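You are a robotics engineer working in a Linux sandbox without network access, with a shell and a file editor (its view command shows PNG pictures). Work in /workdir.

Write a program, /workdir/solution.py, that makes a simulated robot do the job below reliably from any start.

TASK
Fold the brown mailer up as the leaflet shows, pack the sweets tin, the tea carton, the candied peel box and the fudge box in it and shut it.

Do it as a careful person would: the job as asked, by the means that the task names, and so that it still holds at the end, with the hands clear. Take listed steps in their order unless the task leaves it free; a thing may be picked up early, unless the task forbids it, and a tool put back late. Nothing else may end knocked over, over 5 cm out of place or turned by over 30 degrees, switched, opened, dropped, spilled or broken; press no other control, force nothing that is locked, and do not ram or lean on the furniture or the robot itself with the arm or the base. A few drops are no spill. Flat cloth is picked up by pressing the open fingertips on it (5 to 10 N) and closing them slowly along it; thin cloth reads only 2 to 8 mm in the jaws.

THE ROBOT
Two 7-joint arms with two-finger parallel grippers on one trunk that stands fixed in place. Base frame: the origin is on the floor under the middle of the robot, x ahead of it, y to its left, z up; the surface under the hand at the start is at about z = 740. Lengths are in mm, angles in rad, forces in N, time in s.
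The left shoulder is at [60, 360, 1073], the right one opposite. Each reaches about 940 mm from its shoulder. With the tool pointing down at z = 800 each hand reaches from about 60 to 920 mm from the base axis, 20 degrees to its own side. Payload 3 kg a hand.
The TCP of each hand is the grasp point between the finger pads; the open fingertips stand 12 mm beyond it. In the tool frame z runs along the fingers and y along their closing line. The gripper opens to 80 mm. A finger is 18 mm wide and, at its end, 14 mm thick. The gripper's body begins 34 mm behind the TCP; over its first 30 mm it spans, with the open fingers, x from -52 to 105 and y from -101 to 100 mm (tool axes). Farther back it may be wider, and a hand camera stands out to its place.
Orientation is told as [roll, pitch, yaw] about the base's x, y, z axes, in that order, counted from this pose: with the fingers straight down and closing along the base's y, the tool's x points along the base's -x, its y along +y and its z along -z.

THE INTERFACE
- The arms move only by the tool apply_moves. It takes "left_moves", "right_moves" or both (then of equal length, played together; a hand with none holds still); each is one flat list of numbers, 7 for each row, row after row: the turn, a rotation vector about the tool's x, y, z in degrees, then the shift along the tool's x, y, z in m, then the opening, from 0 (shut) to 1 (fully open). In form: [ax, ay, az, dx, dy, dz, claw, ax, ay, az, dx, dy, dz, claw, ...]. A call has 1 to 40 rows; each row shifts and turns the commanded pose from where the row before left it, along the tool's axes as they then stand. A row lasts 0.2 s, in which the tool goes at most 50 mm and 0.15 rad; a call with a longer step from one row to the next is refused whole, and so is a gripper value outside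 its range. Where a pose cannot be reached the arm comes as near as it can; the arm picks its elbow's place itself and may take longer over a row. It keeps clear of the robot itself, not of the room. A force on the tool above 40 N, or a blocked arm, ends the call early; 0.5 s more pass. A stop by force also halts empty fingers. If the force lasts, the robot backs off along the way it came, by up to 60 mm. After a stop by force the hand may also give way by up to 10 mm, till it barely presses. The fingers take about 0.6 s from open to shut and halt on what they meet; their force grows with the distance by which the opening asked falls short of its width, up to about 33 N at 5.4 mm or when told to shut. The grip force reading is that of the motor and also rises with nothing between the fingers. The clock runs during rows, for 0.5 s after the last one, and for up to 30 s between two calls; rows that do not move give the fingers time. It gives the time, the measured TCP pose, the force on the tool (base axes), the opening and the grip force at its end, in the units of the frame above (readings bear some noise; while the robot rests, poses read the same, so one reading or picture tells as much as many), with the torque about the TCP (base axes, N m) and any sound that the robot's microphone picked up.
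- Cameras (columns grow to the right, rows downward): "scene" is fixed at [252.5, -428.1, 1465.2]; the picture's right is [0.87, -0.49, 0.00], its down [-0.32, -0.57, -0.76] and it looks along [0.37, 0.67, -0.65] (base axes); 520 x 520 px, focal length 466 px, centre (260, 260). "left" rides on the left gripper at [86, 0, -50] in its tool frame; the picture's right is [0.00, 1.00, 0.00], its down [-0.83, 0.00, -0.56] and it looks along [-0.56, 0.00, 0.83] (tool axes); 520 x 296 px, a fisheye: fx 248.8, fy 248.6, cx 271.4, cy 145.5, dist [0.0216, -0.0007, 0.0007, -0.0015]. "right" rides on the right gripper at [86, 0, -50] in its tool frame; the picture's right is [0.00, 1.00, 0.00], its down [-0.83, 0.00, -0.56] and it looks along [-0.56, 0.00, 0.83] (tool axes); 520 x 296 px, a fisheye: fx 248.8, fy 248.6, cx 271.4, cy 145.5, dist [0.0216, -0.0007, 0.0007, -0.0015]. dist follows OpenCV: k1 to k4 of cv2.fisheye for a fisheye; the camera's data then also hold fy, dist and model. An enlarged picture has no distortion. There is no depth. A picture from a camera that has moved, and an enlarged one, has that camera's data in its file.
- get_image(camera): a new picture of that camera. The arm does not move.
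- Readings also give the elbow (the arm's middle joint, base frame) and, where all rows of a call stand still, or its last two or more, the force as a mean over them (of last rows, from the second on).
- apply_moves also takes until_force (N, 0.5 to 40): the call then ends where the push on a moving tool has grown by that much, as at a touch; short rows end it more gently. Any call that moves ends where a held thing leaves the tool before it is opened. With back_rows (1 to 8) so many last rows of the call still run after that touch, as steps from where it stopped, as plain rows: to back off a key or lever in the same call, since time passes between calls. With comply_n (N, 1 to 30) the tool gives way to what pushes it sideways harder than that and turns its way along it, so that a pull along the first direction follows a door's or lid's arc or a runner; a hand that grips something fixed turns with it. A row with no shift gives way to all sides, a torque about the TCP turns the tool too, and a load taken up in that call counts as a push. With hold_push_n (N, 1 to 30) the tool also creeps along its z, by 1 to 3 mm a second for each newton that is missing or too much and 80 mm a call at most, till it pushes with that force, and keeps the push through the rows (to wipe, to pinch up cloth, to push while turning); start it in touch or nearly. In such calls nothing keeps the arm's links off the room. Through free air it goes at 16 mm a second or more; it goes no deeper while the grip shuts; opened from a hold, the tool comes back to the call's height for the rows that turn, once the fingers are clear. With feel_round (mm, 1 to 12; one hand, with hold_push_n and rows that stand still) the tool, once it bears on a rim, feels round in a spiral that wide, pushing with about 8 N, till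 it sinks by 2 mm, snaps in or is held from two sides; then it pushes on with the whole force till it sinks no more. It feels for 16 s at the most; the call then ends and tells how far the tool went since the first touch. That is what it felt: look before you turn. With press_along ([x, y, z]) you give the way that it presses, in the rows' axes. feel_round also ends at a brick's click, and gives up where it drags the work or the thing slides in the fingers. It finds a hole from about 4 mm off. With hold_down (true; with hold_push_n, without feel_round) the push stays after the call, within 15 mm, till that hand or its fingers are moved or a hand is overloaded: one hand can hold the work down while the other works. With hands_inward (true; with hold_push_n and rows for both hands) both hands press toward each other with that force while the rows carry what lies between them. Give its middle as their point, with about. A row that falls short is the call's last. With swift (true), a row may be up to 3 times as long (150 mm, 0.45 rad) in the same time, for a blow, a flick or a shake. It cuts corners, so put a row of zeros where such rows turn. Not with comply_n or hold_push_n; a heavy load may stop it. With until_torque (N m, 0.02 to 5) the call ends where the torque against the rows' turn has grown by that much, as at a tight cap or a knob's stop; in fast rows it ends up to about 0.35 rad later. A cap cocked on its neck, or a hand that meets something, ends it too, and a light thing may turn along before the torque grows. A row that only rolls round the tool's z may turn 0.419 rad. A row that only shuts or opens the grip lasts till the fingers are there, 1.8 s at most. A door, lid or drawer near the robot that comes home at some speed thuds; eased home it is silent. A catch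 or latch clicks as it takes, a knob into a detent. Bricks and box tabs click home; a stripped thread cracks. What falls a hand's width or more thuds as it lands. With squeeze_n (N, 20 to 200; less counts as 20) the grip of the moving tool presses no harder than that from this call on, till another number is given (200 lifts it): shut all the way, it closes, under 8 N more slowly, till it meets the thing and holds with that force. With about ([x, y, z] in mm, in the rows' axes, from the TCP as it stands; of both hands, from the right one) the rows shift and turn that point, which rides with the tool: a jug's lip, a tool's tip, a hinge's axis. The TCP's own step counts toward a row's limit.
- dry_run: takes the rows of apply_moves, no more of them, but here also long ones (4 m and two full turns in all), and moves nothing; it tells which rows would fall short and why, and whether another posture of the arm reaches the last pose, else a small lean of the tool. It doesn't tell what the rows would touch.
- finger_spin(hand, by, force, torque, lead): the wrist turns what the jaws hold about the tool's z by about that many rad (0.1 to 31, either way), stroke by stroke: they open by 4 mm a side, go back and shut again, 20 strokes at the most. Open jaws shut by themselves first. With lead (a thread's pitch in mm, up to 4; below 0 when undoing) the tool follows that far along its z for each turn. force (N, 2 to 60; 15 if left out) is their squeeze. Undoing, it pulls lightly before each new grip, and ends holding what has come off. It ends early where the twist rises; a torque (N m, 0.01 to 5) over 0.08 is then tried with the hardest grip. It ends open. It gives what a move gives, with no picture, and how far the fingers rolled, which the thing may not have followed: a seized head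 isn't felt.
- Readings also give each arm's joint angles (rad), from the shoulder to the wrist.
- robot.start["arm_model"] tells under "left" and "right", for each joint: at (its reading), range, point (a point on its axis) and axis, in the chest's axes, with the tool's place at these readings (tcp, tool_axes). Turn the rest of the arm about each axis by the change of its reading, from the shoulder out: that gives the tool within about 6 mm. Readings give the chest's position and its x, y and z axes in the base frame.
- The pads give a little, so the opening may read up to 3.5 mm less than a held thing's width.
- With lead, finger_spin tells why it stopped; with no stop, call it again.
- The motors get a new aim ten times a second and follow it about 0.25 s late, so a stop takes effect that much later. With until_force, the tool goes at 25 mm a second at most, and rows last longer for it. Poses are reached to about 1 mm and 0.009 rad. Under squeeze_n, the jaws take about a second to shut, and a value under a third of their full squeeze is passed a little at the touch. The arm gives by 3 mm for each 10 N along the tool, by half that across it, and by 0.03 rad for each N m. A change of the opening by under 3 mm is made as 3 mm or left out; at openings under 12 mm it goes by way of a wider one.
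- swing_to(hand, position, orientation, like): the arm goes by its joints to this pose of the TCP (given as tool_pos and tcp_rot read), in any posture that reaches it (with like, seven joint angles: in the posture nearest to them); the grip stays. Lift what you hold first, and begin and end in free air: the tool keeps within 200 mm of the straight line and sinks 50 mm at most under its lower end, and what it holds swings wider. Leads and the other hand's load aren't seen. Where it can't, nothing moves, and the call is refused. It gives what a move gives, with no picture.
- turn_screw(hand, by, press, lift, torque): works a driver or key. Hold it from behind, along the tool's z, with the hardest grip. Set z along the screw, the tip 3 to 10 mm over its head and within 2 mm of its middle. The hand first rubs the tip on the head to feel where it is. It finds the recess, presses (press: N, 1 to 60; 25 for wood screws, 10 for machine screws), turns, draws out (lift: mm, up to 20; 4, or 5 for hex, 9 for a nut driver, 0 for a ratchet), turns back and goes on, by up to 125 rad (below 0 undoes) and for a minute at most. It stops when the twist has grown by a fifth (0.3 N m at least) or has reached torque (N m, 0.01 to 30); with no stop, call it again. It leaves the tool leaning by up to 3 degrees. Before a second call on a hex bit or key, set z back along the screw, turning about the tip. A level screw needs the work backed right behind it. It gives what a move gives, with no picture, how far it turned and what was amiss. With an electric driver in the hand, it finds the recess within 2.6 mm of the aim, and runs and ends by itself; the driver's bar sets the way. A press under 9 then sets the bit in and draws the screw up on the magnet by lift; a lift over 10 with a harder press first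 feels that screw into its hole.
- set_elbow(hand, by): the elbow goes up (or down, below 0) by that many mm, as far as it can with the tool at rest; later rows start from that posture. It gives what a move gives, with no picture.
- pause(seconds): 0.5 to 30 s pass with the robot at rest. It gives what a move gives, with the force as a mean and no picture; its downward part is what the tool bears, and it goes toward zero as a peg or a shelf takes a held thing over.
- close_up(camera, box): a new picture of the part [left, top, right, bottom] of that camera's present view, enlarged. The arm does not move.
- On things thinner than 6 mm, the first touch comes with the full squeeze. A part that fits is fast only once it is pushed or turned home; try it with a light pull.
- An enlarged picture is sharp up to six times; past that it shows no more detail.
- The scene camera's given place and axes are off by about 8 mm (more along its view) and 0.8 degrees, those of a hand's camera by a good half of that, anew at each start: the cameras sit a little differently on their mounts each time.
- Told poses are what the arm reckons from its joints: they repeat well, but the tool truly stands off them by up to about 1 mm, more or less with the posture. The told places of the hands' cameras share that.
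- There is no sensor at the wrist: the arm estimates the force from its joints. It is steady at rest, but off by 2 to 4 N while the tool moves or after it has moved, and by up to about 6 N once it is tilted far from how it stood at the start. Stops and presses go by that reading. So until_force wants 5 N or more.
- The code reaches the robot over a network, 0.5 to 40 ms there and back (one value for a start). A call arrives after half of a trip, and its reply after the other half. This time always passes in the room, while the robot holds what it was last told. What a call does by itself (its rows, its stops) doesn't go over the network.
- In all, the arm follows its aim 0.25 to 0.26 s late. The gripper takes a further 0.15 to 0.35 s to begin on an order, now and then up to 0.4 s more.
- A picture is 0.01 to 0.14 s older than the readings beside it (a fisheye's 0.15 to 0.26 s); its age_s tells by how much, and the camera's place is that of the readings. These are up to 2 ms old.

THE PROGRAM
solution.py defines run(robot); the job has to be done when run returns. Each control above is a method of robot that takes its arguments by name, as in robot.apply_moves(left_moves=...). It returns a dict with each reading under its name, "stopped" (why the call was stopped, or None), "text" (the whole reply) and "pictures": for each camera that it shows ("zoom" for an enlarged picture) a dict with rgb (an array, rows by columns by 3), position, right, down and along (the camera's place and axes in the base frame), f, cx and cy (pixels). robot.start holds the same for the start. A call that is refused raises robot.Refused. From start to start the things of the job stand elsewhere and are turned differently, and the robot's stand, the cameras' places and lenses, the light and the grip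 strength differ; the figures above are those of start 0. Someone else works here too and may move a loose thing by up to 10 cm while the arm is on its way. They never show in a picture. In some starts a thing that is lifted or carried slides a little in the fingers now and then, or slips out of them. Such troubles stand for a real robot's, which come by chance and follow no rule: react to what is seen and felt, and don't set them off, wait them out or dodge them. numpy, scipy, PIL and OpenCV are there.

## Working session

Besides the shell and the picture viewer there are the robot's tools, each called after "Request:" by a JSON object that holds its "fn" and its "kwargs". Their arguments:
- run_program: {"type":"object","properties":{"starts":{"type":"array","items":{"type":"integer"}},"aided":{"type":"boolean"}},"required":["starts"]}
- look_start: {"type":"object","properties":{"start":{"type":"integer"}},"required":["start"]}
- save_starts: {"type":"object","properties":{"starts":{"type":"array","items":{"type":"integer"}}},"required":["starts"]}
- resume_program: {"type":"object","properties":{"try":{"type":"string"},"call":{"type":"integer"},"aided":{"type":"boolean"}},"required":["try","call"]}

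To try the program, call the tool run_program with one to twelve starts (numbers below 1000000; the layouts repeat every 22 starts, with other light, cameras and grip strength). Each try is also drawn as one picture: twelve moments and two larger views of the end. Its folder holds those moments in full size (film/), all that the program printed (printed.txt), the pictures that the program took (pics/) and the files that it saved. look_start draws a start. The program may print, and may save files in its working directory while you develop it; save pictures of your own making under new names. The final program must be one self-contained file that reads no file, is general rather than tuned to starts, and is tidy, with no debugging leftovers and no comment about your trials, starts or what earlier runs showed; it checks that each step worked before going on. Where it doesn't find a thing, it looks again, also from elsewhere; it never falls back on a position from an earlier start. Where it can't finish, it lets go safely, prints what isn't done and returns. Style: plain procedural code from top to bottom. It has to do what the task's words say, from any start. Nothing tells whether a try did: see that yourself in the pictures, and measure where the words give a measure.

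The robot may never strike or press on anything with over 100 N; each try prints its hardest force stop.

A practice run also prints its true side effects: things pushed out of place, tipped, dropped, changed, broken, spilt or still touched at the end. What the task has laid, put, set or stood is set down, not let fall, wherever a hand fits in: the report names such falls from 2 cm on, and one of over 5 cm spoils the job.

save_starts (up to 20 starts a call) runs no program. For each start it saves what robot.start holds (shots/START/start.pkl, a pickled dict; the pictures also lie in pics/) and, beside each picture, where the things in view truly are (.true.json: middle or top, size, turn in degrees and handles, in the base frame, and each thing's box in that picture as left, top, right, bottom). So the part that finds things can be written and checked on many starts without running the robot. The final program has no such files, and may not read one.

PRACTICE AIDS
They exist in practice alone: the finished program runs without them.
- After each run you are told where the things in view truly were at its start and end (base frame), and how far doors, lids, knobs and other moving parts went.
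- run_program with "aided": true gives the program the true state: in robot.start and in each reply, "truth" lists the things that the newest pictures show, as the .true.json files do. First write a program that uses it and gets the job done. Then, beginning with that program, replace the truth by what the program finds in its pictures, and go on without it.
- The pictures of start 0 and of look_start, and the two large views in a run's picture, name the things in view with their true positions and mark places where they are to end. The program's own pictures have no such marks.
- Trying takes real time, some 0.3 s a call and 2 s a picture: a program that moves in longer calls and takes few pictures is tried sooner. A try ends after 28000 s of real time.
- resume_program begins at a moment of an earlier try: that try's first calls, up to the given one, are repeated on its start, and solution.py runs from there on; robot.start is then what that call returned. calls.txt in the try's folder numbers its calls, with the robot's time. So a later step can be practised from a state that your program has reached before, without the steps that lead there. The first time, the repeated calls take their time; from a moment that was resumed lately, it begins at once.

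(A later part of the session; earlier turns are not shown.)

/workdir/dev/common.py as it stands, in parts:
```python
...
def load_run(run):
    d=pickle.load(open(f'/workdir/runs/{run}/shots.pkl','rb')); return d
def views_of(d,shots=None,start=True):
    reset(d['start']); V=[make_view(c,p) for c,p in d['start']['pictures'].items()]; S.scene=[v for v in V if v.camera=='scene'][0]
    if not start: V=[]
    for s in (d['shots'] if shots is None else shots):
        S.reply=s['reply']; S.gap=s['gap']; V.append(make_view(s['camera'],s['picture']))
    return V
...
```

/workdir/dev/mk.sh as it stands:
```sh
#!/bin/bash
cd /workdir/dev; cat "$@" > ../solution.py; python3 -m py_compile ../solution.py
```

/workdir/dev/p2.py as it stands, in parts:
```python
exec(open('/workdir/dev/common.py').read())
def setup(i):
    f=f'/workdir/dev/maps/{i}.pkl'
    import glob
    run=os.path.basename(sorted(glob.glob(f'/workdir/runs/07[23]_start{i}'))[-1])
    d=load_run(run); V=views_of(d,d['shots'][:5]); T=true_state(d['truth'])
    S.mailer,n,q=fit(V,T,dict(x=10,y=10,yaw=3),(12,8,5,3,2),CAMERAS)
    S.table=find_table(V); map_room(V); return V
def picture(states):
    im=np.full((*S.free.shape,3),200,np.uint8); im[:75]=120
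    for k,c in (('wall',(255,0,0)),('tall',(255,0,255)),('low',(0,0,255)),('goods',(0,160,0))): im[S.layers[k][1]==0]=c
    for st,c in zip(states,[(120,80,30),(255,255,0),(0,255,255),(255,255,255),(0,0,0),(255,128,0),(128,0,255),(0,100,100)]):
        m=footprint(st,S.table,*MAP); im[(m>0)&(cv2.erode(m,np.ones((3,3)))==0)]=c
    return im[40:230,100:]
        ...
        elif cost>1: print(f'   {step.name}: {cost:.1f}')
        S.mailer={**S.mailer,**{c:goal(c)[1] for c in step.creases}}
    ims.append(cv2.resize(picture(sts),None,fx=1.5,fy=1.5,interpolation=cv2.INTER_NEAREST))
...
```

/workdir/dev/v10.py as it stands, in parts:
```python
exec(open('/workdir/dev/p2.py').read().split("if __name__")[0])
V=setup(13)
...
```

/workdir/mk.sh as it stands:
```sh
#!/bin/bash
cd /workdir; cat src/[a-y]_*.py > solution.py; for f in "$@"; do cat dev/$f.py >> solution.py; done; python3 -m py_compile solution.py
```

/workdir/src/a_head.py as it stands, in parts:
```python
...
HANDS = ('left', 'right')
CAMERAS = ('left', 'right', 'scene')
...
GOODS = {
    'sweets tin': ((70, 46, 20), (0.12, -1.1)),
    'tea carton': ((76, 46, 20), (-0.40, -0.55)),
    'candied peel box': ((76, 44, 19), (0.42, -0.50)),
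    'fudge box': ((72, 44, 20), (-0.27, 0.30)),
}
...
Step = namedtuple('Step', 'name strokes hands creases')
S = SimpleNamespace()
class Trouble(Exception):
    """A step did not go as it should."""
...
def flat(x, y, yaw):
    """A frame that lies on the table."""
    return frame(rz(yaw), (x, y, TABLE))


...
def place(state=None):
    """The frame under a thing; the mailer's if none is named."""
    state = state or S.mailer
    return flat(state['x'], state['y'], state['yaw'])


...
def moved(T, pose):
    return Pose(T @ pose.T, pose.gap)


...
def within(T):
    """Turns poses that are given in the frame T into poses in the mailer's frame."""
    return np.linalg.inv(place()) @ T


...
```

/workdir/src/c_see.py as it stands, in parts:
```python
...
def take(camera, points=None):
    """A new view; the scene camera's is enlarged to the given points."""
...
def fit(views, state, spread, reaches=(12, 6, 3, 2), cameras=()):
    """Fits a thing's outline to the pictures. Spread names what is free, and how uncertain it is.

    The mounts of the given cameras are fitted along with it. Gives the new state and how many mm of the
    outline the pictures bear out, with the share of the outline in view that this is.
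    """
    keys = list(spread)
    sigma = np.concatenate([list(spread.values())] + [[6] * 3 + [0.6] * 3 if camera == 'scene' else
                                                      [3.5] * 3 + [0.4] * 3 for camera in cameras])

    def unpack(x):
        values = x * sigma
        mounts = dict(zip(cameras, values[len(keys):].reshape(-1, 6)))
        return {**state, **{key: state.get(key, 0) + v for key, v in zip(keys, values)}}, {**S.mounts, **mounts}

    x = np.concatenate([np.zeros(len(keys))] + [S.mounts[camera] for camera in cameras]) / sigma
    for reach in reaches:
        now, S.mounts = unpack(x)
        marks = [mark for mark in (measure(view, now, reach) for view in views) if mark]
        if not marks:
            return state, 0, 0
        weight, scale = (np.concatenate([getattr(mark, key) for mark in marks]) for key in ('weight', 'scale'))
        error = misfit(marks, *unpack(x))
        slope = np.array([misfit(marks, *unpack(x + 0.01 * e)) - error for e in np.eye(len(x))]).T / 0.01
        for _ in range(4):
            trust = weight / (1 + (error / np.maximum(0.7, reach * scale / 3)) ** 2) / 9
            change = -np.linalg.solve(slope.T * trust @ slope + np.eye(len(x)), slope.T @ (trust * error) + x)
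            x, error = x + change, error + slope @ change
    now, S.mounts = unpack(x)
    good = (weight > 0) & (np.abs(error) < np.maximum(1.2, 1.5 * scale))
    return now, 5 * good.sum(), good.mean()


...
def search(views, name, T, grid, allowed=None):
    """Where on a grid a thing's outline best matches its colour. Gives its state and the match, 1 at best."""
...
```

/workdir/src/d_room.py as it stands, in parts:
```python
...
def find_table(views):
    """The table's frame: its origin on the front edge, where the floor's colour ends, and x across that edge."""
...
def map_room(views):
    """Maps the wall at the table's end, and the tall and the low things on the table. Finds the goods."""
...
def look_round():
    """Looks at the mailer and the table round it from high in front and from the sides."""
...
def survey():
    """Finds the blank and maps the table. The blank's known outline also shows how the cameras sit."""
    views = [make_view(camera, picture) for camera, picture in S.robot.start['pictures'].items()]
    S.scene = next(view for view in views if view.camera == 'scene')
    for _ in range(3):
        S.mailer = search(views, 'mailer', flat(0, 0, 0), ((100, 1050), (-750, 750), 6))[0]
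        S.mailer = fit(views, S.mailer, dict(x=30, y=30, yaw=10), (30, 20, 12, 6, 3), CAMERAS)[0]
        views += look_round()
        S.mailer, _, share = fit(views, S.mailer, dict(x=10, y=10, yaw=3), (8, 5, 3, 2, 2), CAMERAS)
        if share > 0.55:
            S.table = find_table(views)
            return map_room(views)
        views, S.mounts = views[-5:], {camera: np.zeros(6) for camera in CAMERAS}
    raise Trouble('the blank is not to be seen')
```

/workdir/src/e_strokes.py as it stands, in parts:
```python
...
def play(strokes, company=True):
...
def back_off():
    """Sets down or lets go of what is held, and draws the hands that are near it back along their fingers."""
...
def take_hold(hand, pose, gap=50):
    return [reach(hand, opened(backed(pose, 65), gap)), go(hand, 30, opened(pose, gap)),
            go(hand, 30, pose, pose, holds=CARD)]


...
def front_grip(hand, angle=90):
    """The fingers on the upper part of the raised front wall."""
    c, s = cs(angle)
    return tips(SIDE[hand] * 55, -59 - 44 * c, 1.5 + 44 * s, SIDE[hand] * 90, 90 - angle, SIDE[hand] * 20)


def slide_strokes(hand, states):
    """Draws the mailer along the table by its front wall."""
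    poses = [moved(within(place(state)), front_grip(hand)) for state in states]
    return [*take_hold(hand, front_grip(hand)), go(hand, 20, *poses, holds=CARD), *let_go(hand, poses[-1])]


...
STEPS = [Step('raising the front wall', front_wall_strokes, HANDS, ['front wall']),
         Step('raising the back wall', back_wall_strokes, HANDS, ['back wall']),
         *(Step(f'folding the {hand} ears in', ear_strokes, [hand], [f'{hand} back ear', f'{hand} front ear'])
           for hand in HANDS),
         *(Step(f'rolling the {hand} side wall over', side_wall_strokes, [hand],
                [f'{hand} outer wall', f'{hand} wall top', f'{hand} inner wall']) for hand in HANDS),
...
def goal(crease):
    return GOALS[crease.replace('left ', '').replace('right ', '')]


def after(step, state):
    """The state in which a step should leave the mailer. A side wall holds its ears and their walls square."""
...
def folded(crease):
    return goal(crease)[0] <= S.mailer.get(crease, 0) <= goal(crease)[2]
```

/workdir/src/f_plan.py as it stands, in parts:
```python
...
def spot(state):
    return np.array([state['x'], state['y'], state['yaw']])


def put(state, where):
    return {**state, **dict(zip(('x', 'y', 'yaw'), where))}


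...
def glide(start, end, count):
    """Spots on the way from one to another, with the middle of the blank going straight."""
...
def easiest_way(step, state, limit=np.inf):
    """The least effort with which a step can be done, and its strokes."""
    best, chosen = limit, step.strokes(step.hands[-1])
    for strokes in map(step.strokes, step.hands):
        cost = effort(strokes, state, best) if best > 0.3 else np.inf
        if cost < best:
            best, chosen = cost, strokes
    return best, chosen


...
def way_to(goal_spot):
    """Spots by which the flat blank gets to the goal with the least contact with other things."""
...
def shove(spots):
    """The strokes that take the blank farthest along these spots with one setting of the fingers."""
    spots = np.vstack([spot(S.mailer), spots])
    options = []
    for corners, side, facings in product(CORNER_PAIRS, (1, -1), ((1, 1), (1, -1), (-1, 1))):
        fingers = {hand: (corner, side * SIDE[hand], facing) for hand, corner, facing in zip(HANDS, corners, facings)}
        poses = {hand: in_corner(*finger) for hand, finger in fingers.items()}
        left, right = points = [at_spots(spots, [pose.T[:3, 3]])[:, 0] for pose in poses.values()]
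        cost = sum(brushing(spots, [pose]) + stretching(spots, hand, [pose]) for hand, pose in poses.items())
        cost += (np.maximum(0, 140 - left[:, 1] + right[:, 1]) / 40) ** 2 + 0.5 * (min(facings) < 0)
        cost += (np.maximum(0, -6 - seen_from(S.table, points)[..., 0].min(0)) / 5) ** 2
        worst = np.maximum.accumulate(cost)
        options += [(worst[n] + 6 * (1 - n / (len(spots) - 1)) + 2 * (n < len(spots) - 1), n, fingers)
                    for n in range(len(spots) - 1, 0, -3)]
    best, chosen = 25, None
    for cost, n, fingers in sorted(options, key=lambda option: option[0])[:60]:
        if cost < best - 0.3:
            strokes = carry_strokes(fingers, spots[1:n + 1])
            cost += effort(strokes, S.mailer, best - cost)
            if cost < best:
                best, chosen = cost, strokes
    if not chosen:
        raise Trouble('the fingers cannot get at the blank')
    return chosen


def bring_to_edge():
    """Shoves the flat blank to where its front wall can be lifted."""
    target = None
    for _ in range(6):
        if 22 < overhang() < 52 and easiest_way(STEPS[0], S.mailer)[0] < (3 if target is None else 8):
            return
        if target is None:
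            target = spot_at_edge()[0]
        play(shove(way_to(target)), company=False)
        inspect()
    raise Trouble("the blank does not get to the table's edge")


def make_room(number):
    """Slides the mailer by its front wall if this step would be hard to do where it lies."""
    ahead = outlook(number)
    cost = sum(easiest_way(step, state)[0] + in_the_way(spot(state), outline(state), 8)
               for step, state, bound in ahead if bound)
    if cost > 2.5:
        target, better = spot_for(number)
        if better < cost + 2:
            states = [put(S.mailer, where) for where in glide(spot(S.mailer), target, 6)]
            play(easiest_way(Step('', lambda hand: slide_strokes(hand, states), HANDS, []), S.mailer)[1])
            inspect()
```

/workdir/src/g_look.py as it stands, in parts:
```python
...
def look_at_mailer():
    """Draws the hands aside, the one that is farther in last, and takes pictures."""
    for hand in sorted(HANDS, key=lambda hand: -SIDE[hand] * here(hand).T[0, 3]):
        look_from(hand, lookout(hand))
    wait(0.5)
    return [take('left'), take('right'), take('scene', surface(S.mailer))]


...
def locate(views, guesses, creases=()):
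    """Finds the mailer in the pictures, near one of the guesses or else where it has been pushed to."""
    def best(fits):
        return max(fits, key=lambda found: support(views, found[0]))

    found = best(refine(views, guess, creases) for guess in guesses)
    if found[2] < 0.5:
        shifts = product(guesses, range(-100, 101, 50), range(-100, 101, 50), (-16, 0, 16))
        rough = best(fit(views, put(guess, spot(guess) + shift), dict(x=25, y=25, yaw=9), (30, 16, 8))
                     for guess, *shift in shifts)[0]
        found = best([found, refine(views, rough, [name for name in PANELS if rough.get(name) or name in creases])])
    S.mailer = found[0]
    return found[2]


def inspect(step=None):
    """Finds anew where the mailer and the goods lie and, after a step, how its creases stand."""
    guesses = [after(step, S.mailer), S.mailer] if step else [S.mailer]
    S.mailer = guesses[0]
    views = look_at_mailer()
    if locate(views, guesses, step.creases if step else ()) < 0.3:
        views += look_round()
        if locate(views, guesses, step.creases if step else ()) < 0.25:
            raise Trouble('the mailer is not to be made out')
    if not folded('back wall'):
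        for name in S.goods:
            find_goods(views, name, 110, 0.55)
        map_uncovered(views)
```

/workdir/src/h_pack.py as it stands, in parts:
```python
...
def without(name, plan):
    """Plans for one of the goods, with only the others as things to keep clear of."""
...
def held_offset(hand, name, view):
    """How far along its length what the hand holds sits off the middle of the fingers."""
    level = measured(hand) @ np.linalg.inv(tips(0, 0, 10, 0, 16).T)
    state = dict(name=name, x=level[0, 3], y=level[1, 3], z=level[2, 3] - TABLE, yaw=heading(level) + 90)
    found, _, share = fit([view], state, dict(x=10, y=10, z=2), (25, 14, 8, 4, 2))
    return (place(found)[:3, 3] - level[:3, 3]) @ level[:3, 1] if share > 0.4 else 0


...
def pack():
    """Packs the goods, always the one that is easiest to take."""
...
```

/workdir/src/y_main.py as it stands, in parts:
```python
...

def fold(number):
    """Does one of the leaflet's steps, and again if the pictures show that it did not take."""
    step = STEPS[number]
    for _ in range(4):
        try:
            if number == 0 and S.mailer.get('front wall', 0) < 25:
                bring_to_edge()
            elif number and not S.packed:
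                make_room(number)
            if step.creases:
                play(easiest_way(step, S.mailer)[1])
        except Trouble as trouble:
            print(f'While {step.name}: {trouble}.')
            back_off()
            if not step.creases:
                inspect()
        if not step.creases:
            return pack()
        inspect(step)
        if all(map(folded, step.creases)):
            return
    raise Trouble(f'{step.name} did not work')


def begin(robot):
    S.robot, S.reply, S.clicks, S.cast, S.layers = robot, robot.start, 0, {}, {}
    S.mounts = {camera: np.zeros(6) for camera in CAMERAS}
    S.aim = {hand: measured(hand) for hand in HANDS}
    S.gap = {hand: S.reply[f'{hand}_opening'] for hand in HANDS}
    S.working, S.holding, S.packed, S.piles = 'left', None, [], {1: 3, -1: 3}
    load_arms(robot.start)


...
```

```bash
cd /workdir; python3 - <<'E'
def sub(p, old, new, cnt=1):
    s=open(p).read(); assert old in s, (p, old[:60]); open(p,'w').write(s.replace(old,new)); 
p='src/c_see.py'
sub(p,"    return now, 5 * good.sum(), good.mean()","    return now, good.sum() / max(len(good), 20 if state['name'] in GOODS else 150)")
sub(p,"            return state, 0, 0","            return state, 0")
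sub(p,'''Gives the new state and how many mm of the
    outline the pictures bear out, with the share of the outline in view that this is.''','''Gives the new state, and the share of the
    edges in view that the pictures bear out.''')
sub('src/d_room.py',"S.mailer, _, share = fit","S.mailer, share = fit")
sub('src/h_pack.py',"found, _, share = fit","found, share = fit")
p='src/g_look.py'
sub(p,"found[2] < 0.5","found[1] < 0.5"); sub(p,"return found[2]","return found[1]")
sub(p,"shifts = product(guesses, range","shifts = product(guesses[:2], range")
s=open(p).read()
old=s[s.index("def inspect("):s.index("    if not folded('back wall'):")]
sub(p,old,'''def inspect(guesses, creases=()):
    """Finds anew where the mailer and the goods lie, and how the creases stand."""
    S.mailer = guesses[0]
    views = look_at_mailer()
    if locate(views, guesses, creases) < 0.35:
        views += look_round()
        if locate(views, guesses, creases) < 0.25:
            raise Trouble('the mailer is not to be made out')
''')
p='src/f_plan.py'
sub(p,'"""The strokes that take the blank farthest along these spots with one setting of the fingers."""','"""The strokes that take the blank farthest along these spots with one setting of the fingers, and its way."""')
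sub(p,"                best, chosen = cost, strokes\n    if not chosen:","                best, chosen = cost, (strokes, spots[:n + 1])\n    if not chosen:")
sub(p,'''def bring_to_edge():''','''def relocate(strokes, way):
    """Plays strokes that move the mailer along a way, and sees how far it got."""
    try:
        play(strokes, company=False)
    except Trouble as trouble:
        print(f'While moving the mailer: {trouble}.')
        back_off()
    inspect([put(S.mailer, way[i]) for i in (-1, 0, len(way) // 2)])


def bring_to_edge():''')
sub(p,'''        play(shove(way_to(target)), company=False)
        inspect()
''','''        relocate(*shove(way_to(target)))
''')
sub(p,'''            states = [put(S.mailer, where) for where in glide(spot(S.mailer), target, 6)]
            play(easiest_way(Step('', lambda hand: slide_strokes(hand, states), HANDS, []), S.mailer)[1])
            inspect()
''','''            way = np.vstack([spot(S.mailer), glide(spot(S.mailer), target, 6)])
            relocate(easiest_way(Step('', lambda hand: slide_strokes(hand, way), HANDS, []), S.mailer)[1], way)
''')
p='src/e_strokes.py'
sub(p,'''def slide_strokes(hand, states):
    """Draws the mailer along the table by its front wall."""
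    poses = [moved(within(place(state)), front_grip(hand)) for state in states]
    return [*take_hold(hand, front_grip(hand)), go''','''def slide_strokes(hand, spots):
    """Draws the mailer along the table by its front wall."""
    poses = [moved(within(flat(*where)), front_grip(hand)) for where in spots]
    return [*take_hold(hand, poses[0]), go''')
p='src/y_main.py'
s=open(p).read()
old=s[s.index("def fold("):s.index("def begin(")]
sub(p,old,'''def fold(number):
    """Does one of the leaflet's steps, and again if the pictures show that it did not take."""
    step = STEPS[number]
    for _ in range(4):
        if number == 0 and S.mailer.get('front wall', 0) < 25:
            bring_to_edge()
        elif number and not S.packed:
            make_room(number)
        if not step.creases:
            return pack()
        try:
            play(easiest_way(step, S.mailer)[1])
        except Trouble as trouble:
            print(f'While {step.name}: {trouble}.')
            back_off()
        inspect([after(step, S.mailer), S.mailer], step.creases)
        if all(map(folded, step.creases)):
            return
    raise Trouble(f'{step.name} did not work')


''')
p='dev/p2.py'
s=open(p).read()
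old=s[s.index("def setup"):s.index("def picture")]
sub(p,old,'''def setup(i):
    import glob
    run=os.path.basename(sorted(glob.glob(f'/workdir/runs/07[2-9]_start{i}'))[0])
    d=load_run(run); V=views_of(d,d['shots'][:5])
    S.mailer=search(V[:3],'mailer',flat(0,0,0),((100,1050),(-750,750),6))[0]
    S.mailer=fit(V[:3], S.mailer, dict(x=30, y=30, yaw=10), (30, 20, 12, 6, 3), CAMERAS)[0]
    S.mailer,q=fit(V,S.mailer,dict(x=10,y=10,yaw=3),(8,5,3,2,2),CAMERAS)
    S.table=find_table(V); map_room(V); S.working, S.holding, S.packed, S.piles = 'left', None, [], {1: 3, -1: 3}; return V
''')
sub(p,"S.mailer={**S.mailer,**{c:goal(c)[1] for c in step.creases}}","""if k==6:
            t0=time.time()
            for n in GOODS:
                c=without(n,carrying); print('     ',n,spot(S.goods[n]),round(c[0],1),c[1:3],end=' ')
                if c[0]>4: f=without(n,fetching); print('fetch',round(f[0],1),f[1:4],f[4:] and spot(f[4]),end=' ')
                print(round(time.time()-t0))
        S.mailer=after(step,S.mailer)""")
E
(python3 dev/p2.py 1 2 3 7 > /tmp/o1; cp pics/a.png pics/b.png) & python3 dev/p2.py 11 12 13 16 > /tmp/o2; cp pics/a.png pics/c.png; wait; cat /tmp/o1 /tmp/o2
```

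```text
1 [ 435.6  129.7 -100.3] edge [408. 104. -90.] 1.8 1
   raising the front wall: 1.4
   folding the left ears in: inf -> slide [ 488.   84. -106.] 1.4 (3s) 0.5
   folding the right ears in: 2.1
11 [ 372.8  152.3 -101.1] edge [357. 128. -90.] 1.7 1
   raising the front wall: 1.1
   folding the left ears in: inf -> slide [ 477.  108. -106.] 1.9 (2s) 0.7
   folding the right ears in: 1.8
   packing the goods: 3.2 -> slide [477.  48. -90.] 0.3 (2s) 0.0Traceback (most recent call last):
  File "/workdir/dev/p2.py", line 30, in <module>
    c=without(n,carrying); print('     ',n,spot(S.goods[n]),round(c[0],1),c[1:3],end=' ')
  File "/workdir/src/h_pack.py", line 82, in without
    result = plan(item)
  File "/workdir/src/h_pack.py", line 28, in carrying
    ways.append((clearance(down + way) + length / 400, way))
                 ~~~~~~~~~^^^^^^^^^^^^
  File "/workdir/src/h_pack.py", line 14, in clearance
    return brushing(spot(S.mailer), path) + (np.maximum(0, radii + 22 - card).max() / 8) ** 2
                                                           ~~~~~~^~~~
TypeError: can only concatenate tuple (not "int") to tuple
Traceback (most recent call last):
  File "/workdir/dev/p2.py", line 30, in <module>
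    c=without(n,carrying); print('     ',n,spot(S.goods[n]),round(c[0],1),c[1:3],end=' ')
  File "/workdir/src/h_pack.py", line 82, in without
    result = plan(item)
  File "/workdir/src/h_pack.py", line 28, in carrying
    ways.append((clearance(down + way) + length / 400, way))
                 ~~~~~~~~~^^^^^^^^^^^^
  File "/workdir/src/h_pack.py", line 14, in clearance
    return brushing(spot(S.mailer), path) + (np.maximum(0, radii + 22 - card).max() / 8) ** 2
                                                           ~~~~~~^~~~
TypeError: can only concatenate tuple (not "int") to tuple
```

```bash
cd /workdir; sed -i 's/np.maximum(0, radii + 22 - card)/np.maximum(0, radii[0] + 22 - card)/' src/h_pack.py
(python3 dev/p2.py 1 2 3 7 > /tmp/o1 2>&1; cp pics/a.png pics/b.png) & python3 dev/p2.py 11 13 16 12 > /tmp/o2 2>&1; cp pics/a.png pics/c.png; wait; cat /tmp/o1 /tmp/o2
```

```text
1 [ 435.6  129.7 -100.3] edge [408. 104. -90.] 1.8 1
   raising the front wall: 1.4
   folding the left ears in: inf -> slide [ 488.   84. -106.] 1.4 (3s) 0.5
   folding the right ears in: 2.1
      sweets tin [634.8 287.8  19. ] 0.3 ('left', 0) 0
      tea carton [426.9 453.7  10.9] 8.5 ('left', 180) fetch 2.2 ('left', -90, 16) [426.9 348.7  10.9] 1
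      candied peel box [516.6 454.2  69. ] 0.5 ('left', 180) 1
      fudge box [677.5 454.4 145.8] 1.9 ('left', 180) 1
2 [564.5 153.6 -95.3] edge [510. 140. -90.] 1.3 1
   packing the goods: 7.6 -> slide [510.   0. -90.] 0.0 (1s) 0.0
      sweets tin [546.9 437.1  -0.6] 0.6 ('left', 180) 0
      tea carton [646.1 496.1  42.5] 0.8 ('left', 180) 0
      candied peel box [755.6 468.   82.8] 1.0 ('left', 180) 1
      fudge box [746.7 364.  178.3] 0.8 ('left', 0) 1
3 [481.5 257.3 -77.6] edge [398.2 263.5 -77.5] 2.1 1
   raising the front wall: 1.1
   raising the back wall: 1.6
   folding the left ears in: inf -> slide [ 478.2  243.5 -117.5] 2.3 (5s) 0.0
   packing the goods: inf -> slide [478.2 123.5 -85.5] 0.0 (1s) 0.0
      sweets tin [397.7 613.6  36.3] 1.4 ('left', 180) 0
      tea carton [526.  605.1  98.9] 0.9 ('left', 180) 0
      candied peel box [635.8 609.9 125.1] 1.1 ('left', 180) 1
      fudge box [609.2 476.4 103.8] 0.7 ('left', 0) 1
7 [671.  104.3  20.1] edge [499.5 104.  -78. ] 2.5 1
   raising the back wall: 1.6
   folding the left ears in: 2.8 -> slide [ 519.5   84.  -102. ] 0.4 (2s) 0.2
      sweets tin [490.5 432.4 135.8] 0.5 ('left', 180) 0
      tea carton [796.8 495.7  19.1] 38.4 ('left', 180) fetch 37.0 ('left', 180, 42) [761.8 285.7 -10.9] 1
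      candied peel box [628.6 458.4 147. ] 2.5 ('left', 180) 1
      fudge box [758.9 396.5  93.6] 0.6 ('left', 0) 1
11 [ 372.8  152.3 -101.1] edge [357. 128. -90.] 1.7 1
   raising the front wall: 1.1
   folding the left ears in: inf -> slide [ 477.  108. -106.] 1.9 (2s) 0.7
   folding the right ears in: 1.8
   packing the goods: 3.2 -> slide [477.  48. -90.] 0.3 (2s) 0.0
      sweets tin [636.4 483.1 103.9] 0.8 ('left', 180) 0
      tea carton [683.7 382.7  62. ] 0.9 ('left', 180) 0
      candied peel box [472.  470.2  92.3] 0.6 ('left', 180) 1
      fudge box [543.5 371.4  20.5] 0.4 ('left', 180) 1
13 [ 441.9  171.1 -153.1] edge [312. 188. -90.] 2.5 1
   folding the left ears in: inf -> slide [ 472.  148. -114.] 3.9 (3s) 0.6
   folding the right ears in: 1.5
   packing the goods: 83.2 -> slide [472. 108. -82.] 0.0 (1s) 0.0
      sweets tin [316.9 514.5 113.7] 2.7 ('left', 180) 0
      tea carton [553.9 518.9 146.6] 6.8 ('left', 180) fetch 7.4 ('left', 180, 16) [553.9 518.9  86.6] 1
      candied peel box [558.3 400.9 127.1] 0.8 ('left', 0) 1
      fudge box [401.  420.   99.1] 0.7 ('left', 0) 1
16 [ 590.  -347.9 -165. ] edge [ 523.5 -267.7 -134.5] 1.2 0
   raising the back wall: 223.8 -> slide [ 543.5 -287.7  -86.5] 21.6 (2s) 13.5
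Traceback (most recent call last):
  File "/workdir/dev/p2.py", line 24, in <module>
    t0=time.time(); p,c=spot_for(k); S.mailer=put(S.mailer,p); sts.append(S.mailer)
                        ~~~~~~~~^^^
  File "/workdir/src/f_plan.py", line 138, in spot_for
    return best_spot(spots, 0.5 * awkward(spots) + way + grip_ease, outlook(number), 12)
  File "/workdir/src/f_plan.py", line 111, in best_spot
    raise Trouble('there is no place on the table where the arms can do it')
Trouble: there is no place on the table where the arms can do it
```

```bash
cd /workdir; ./mk.sh tail0
```

```text
(no output)
```

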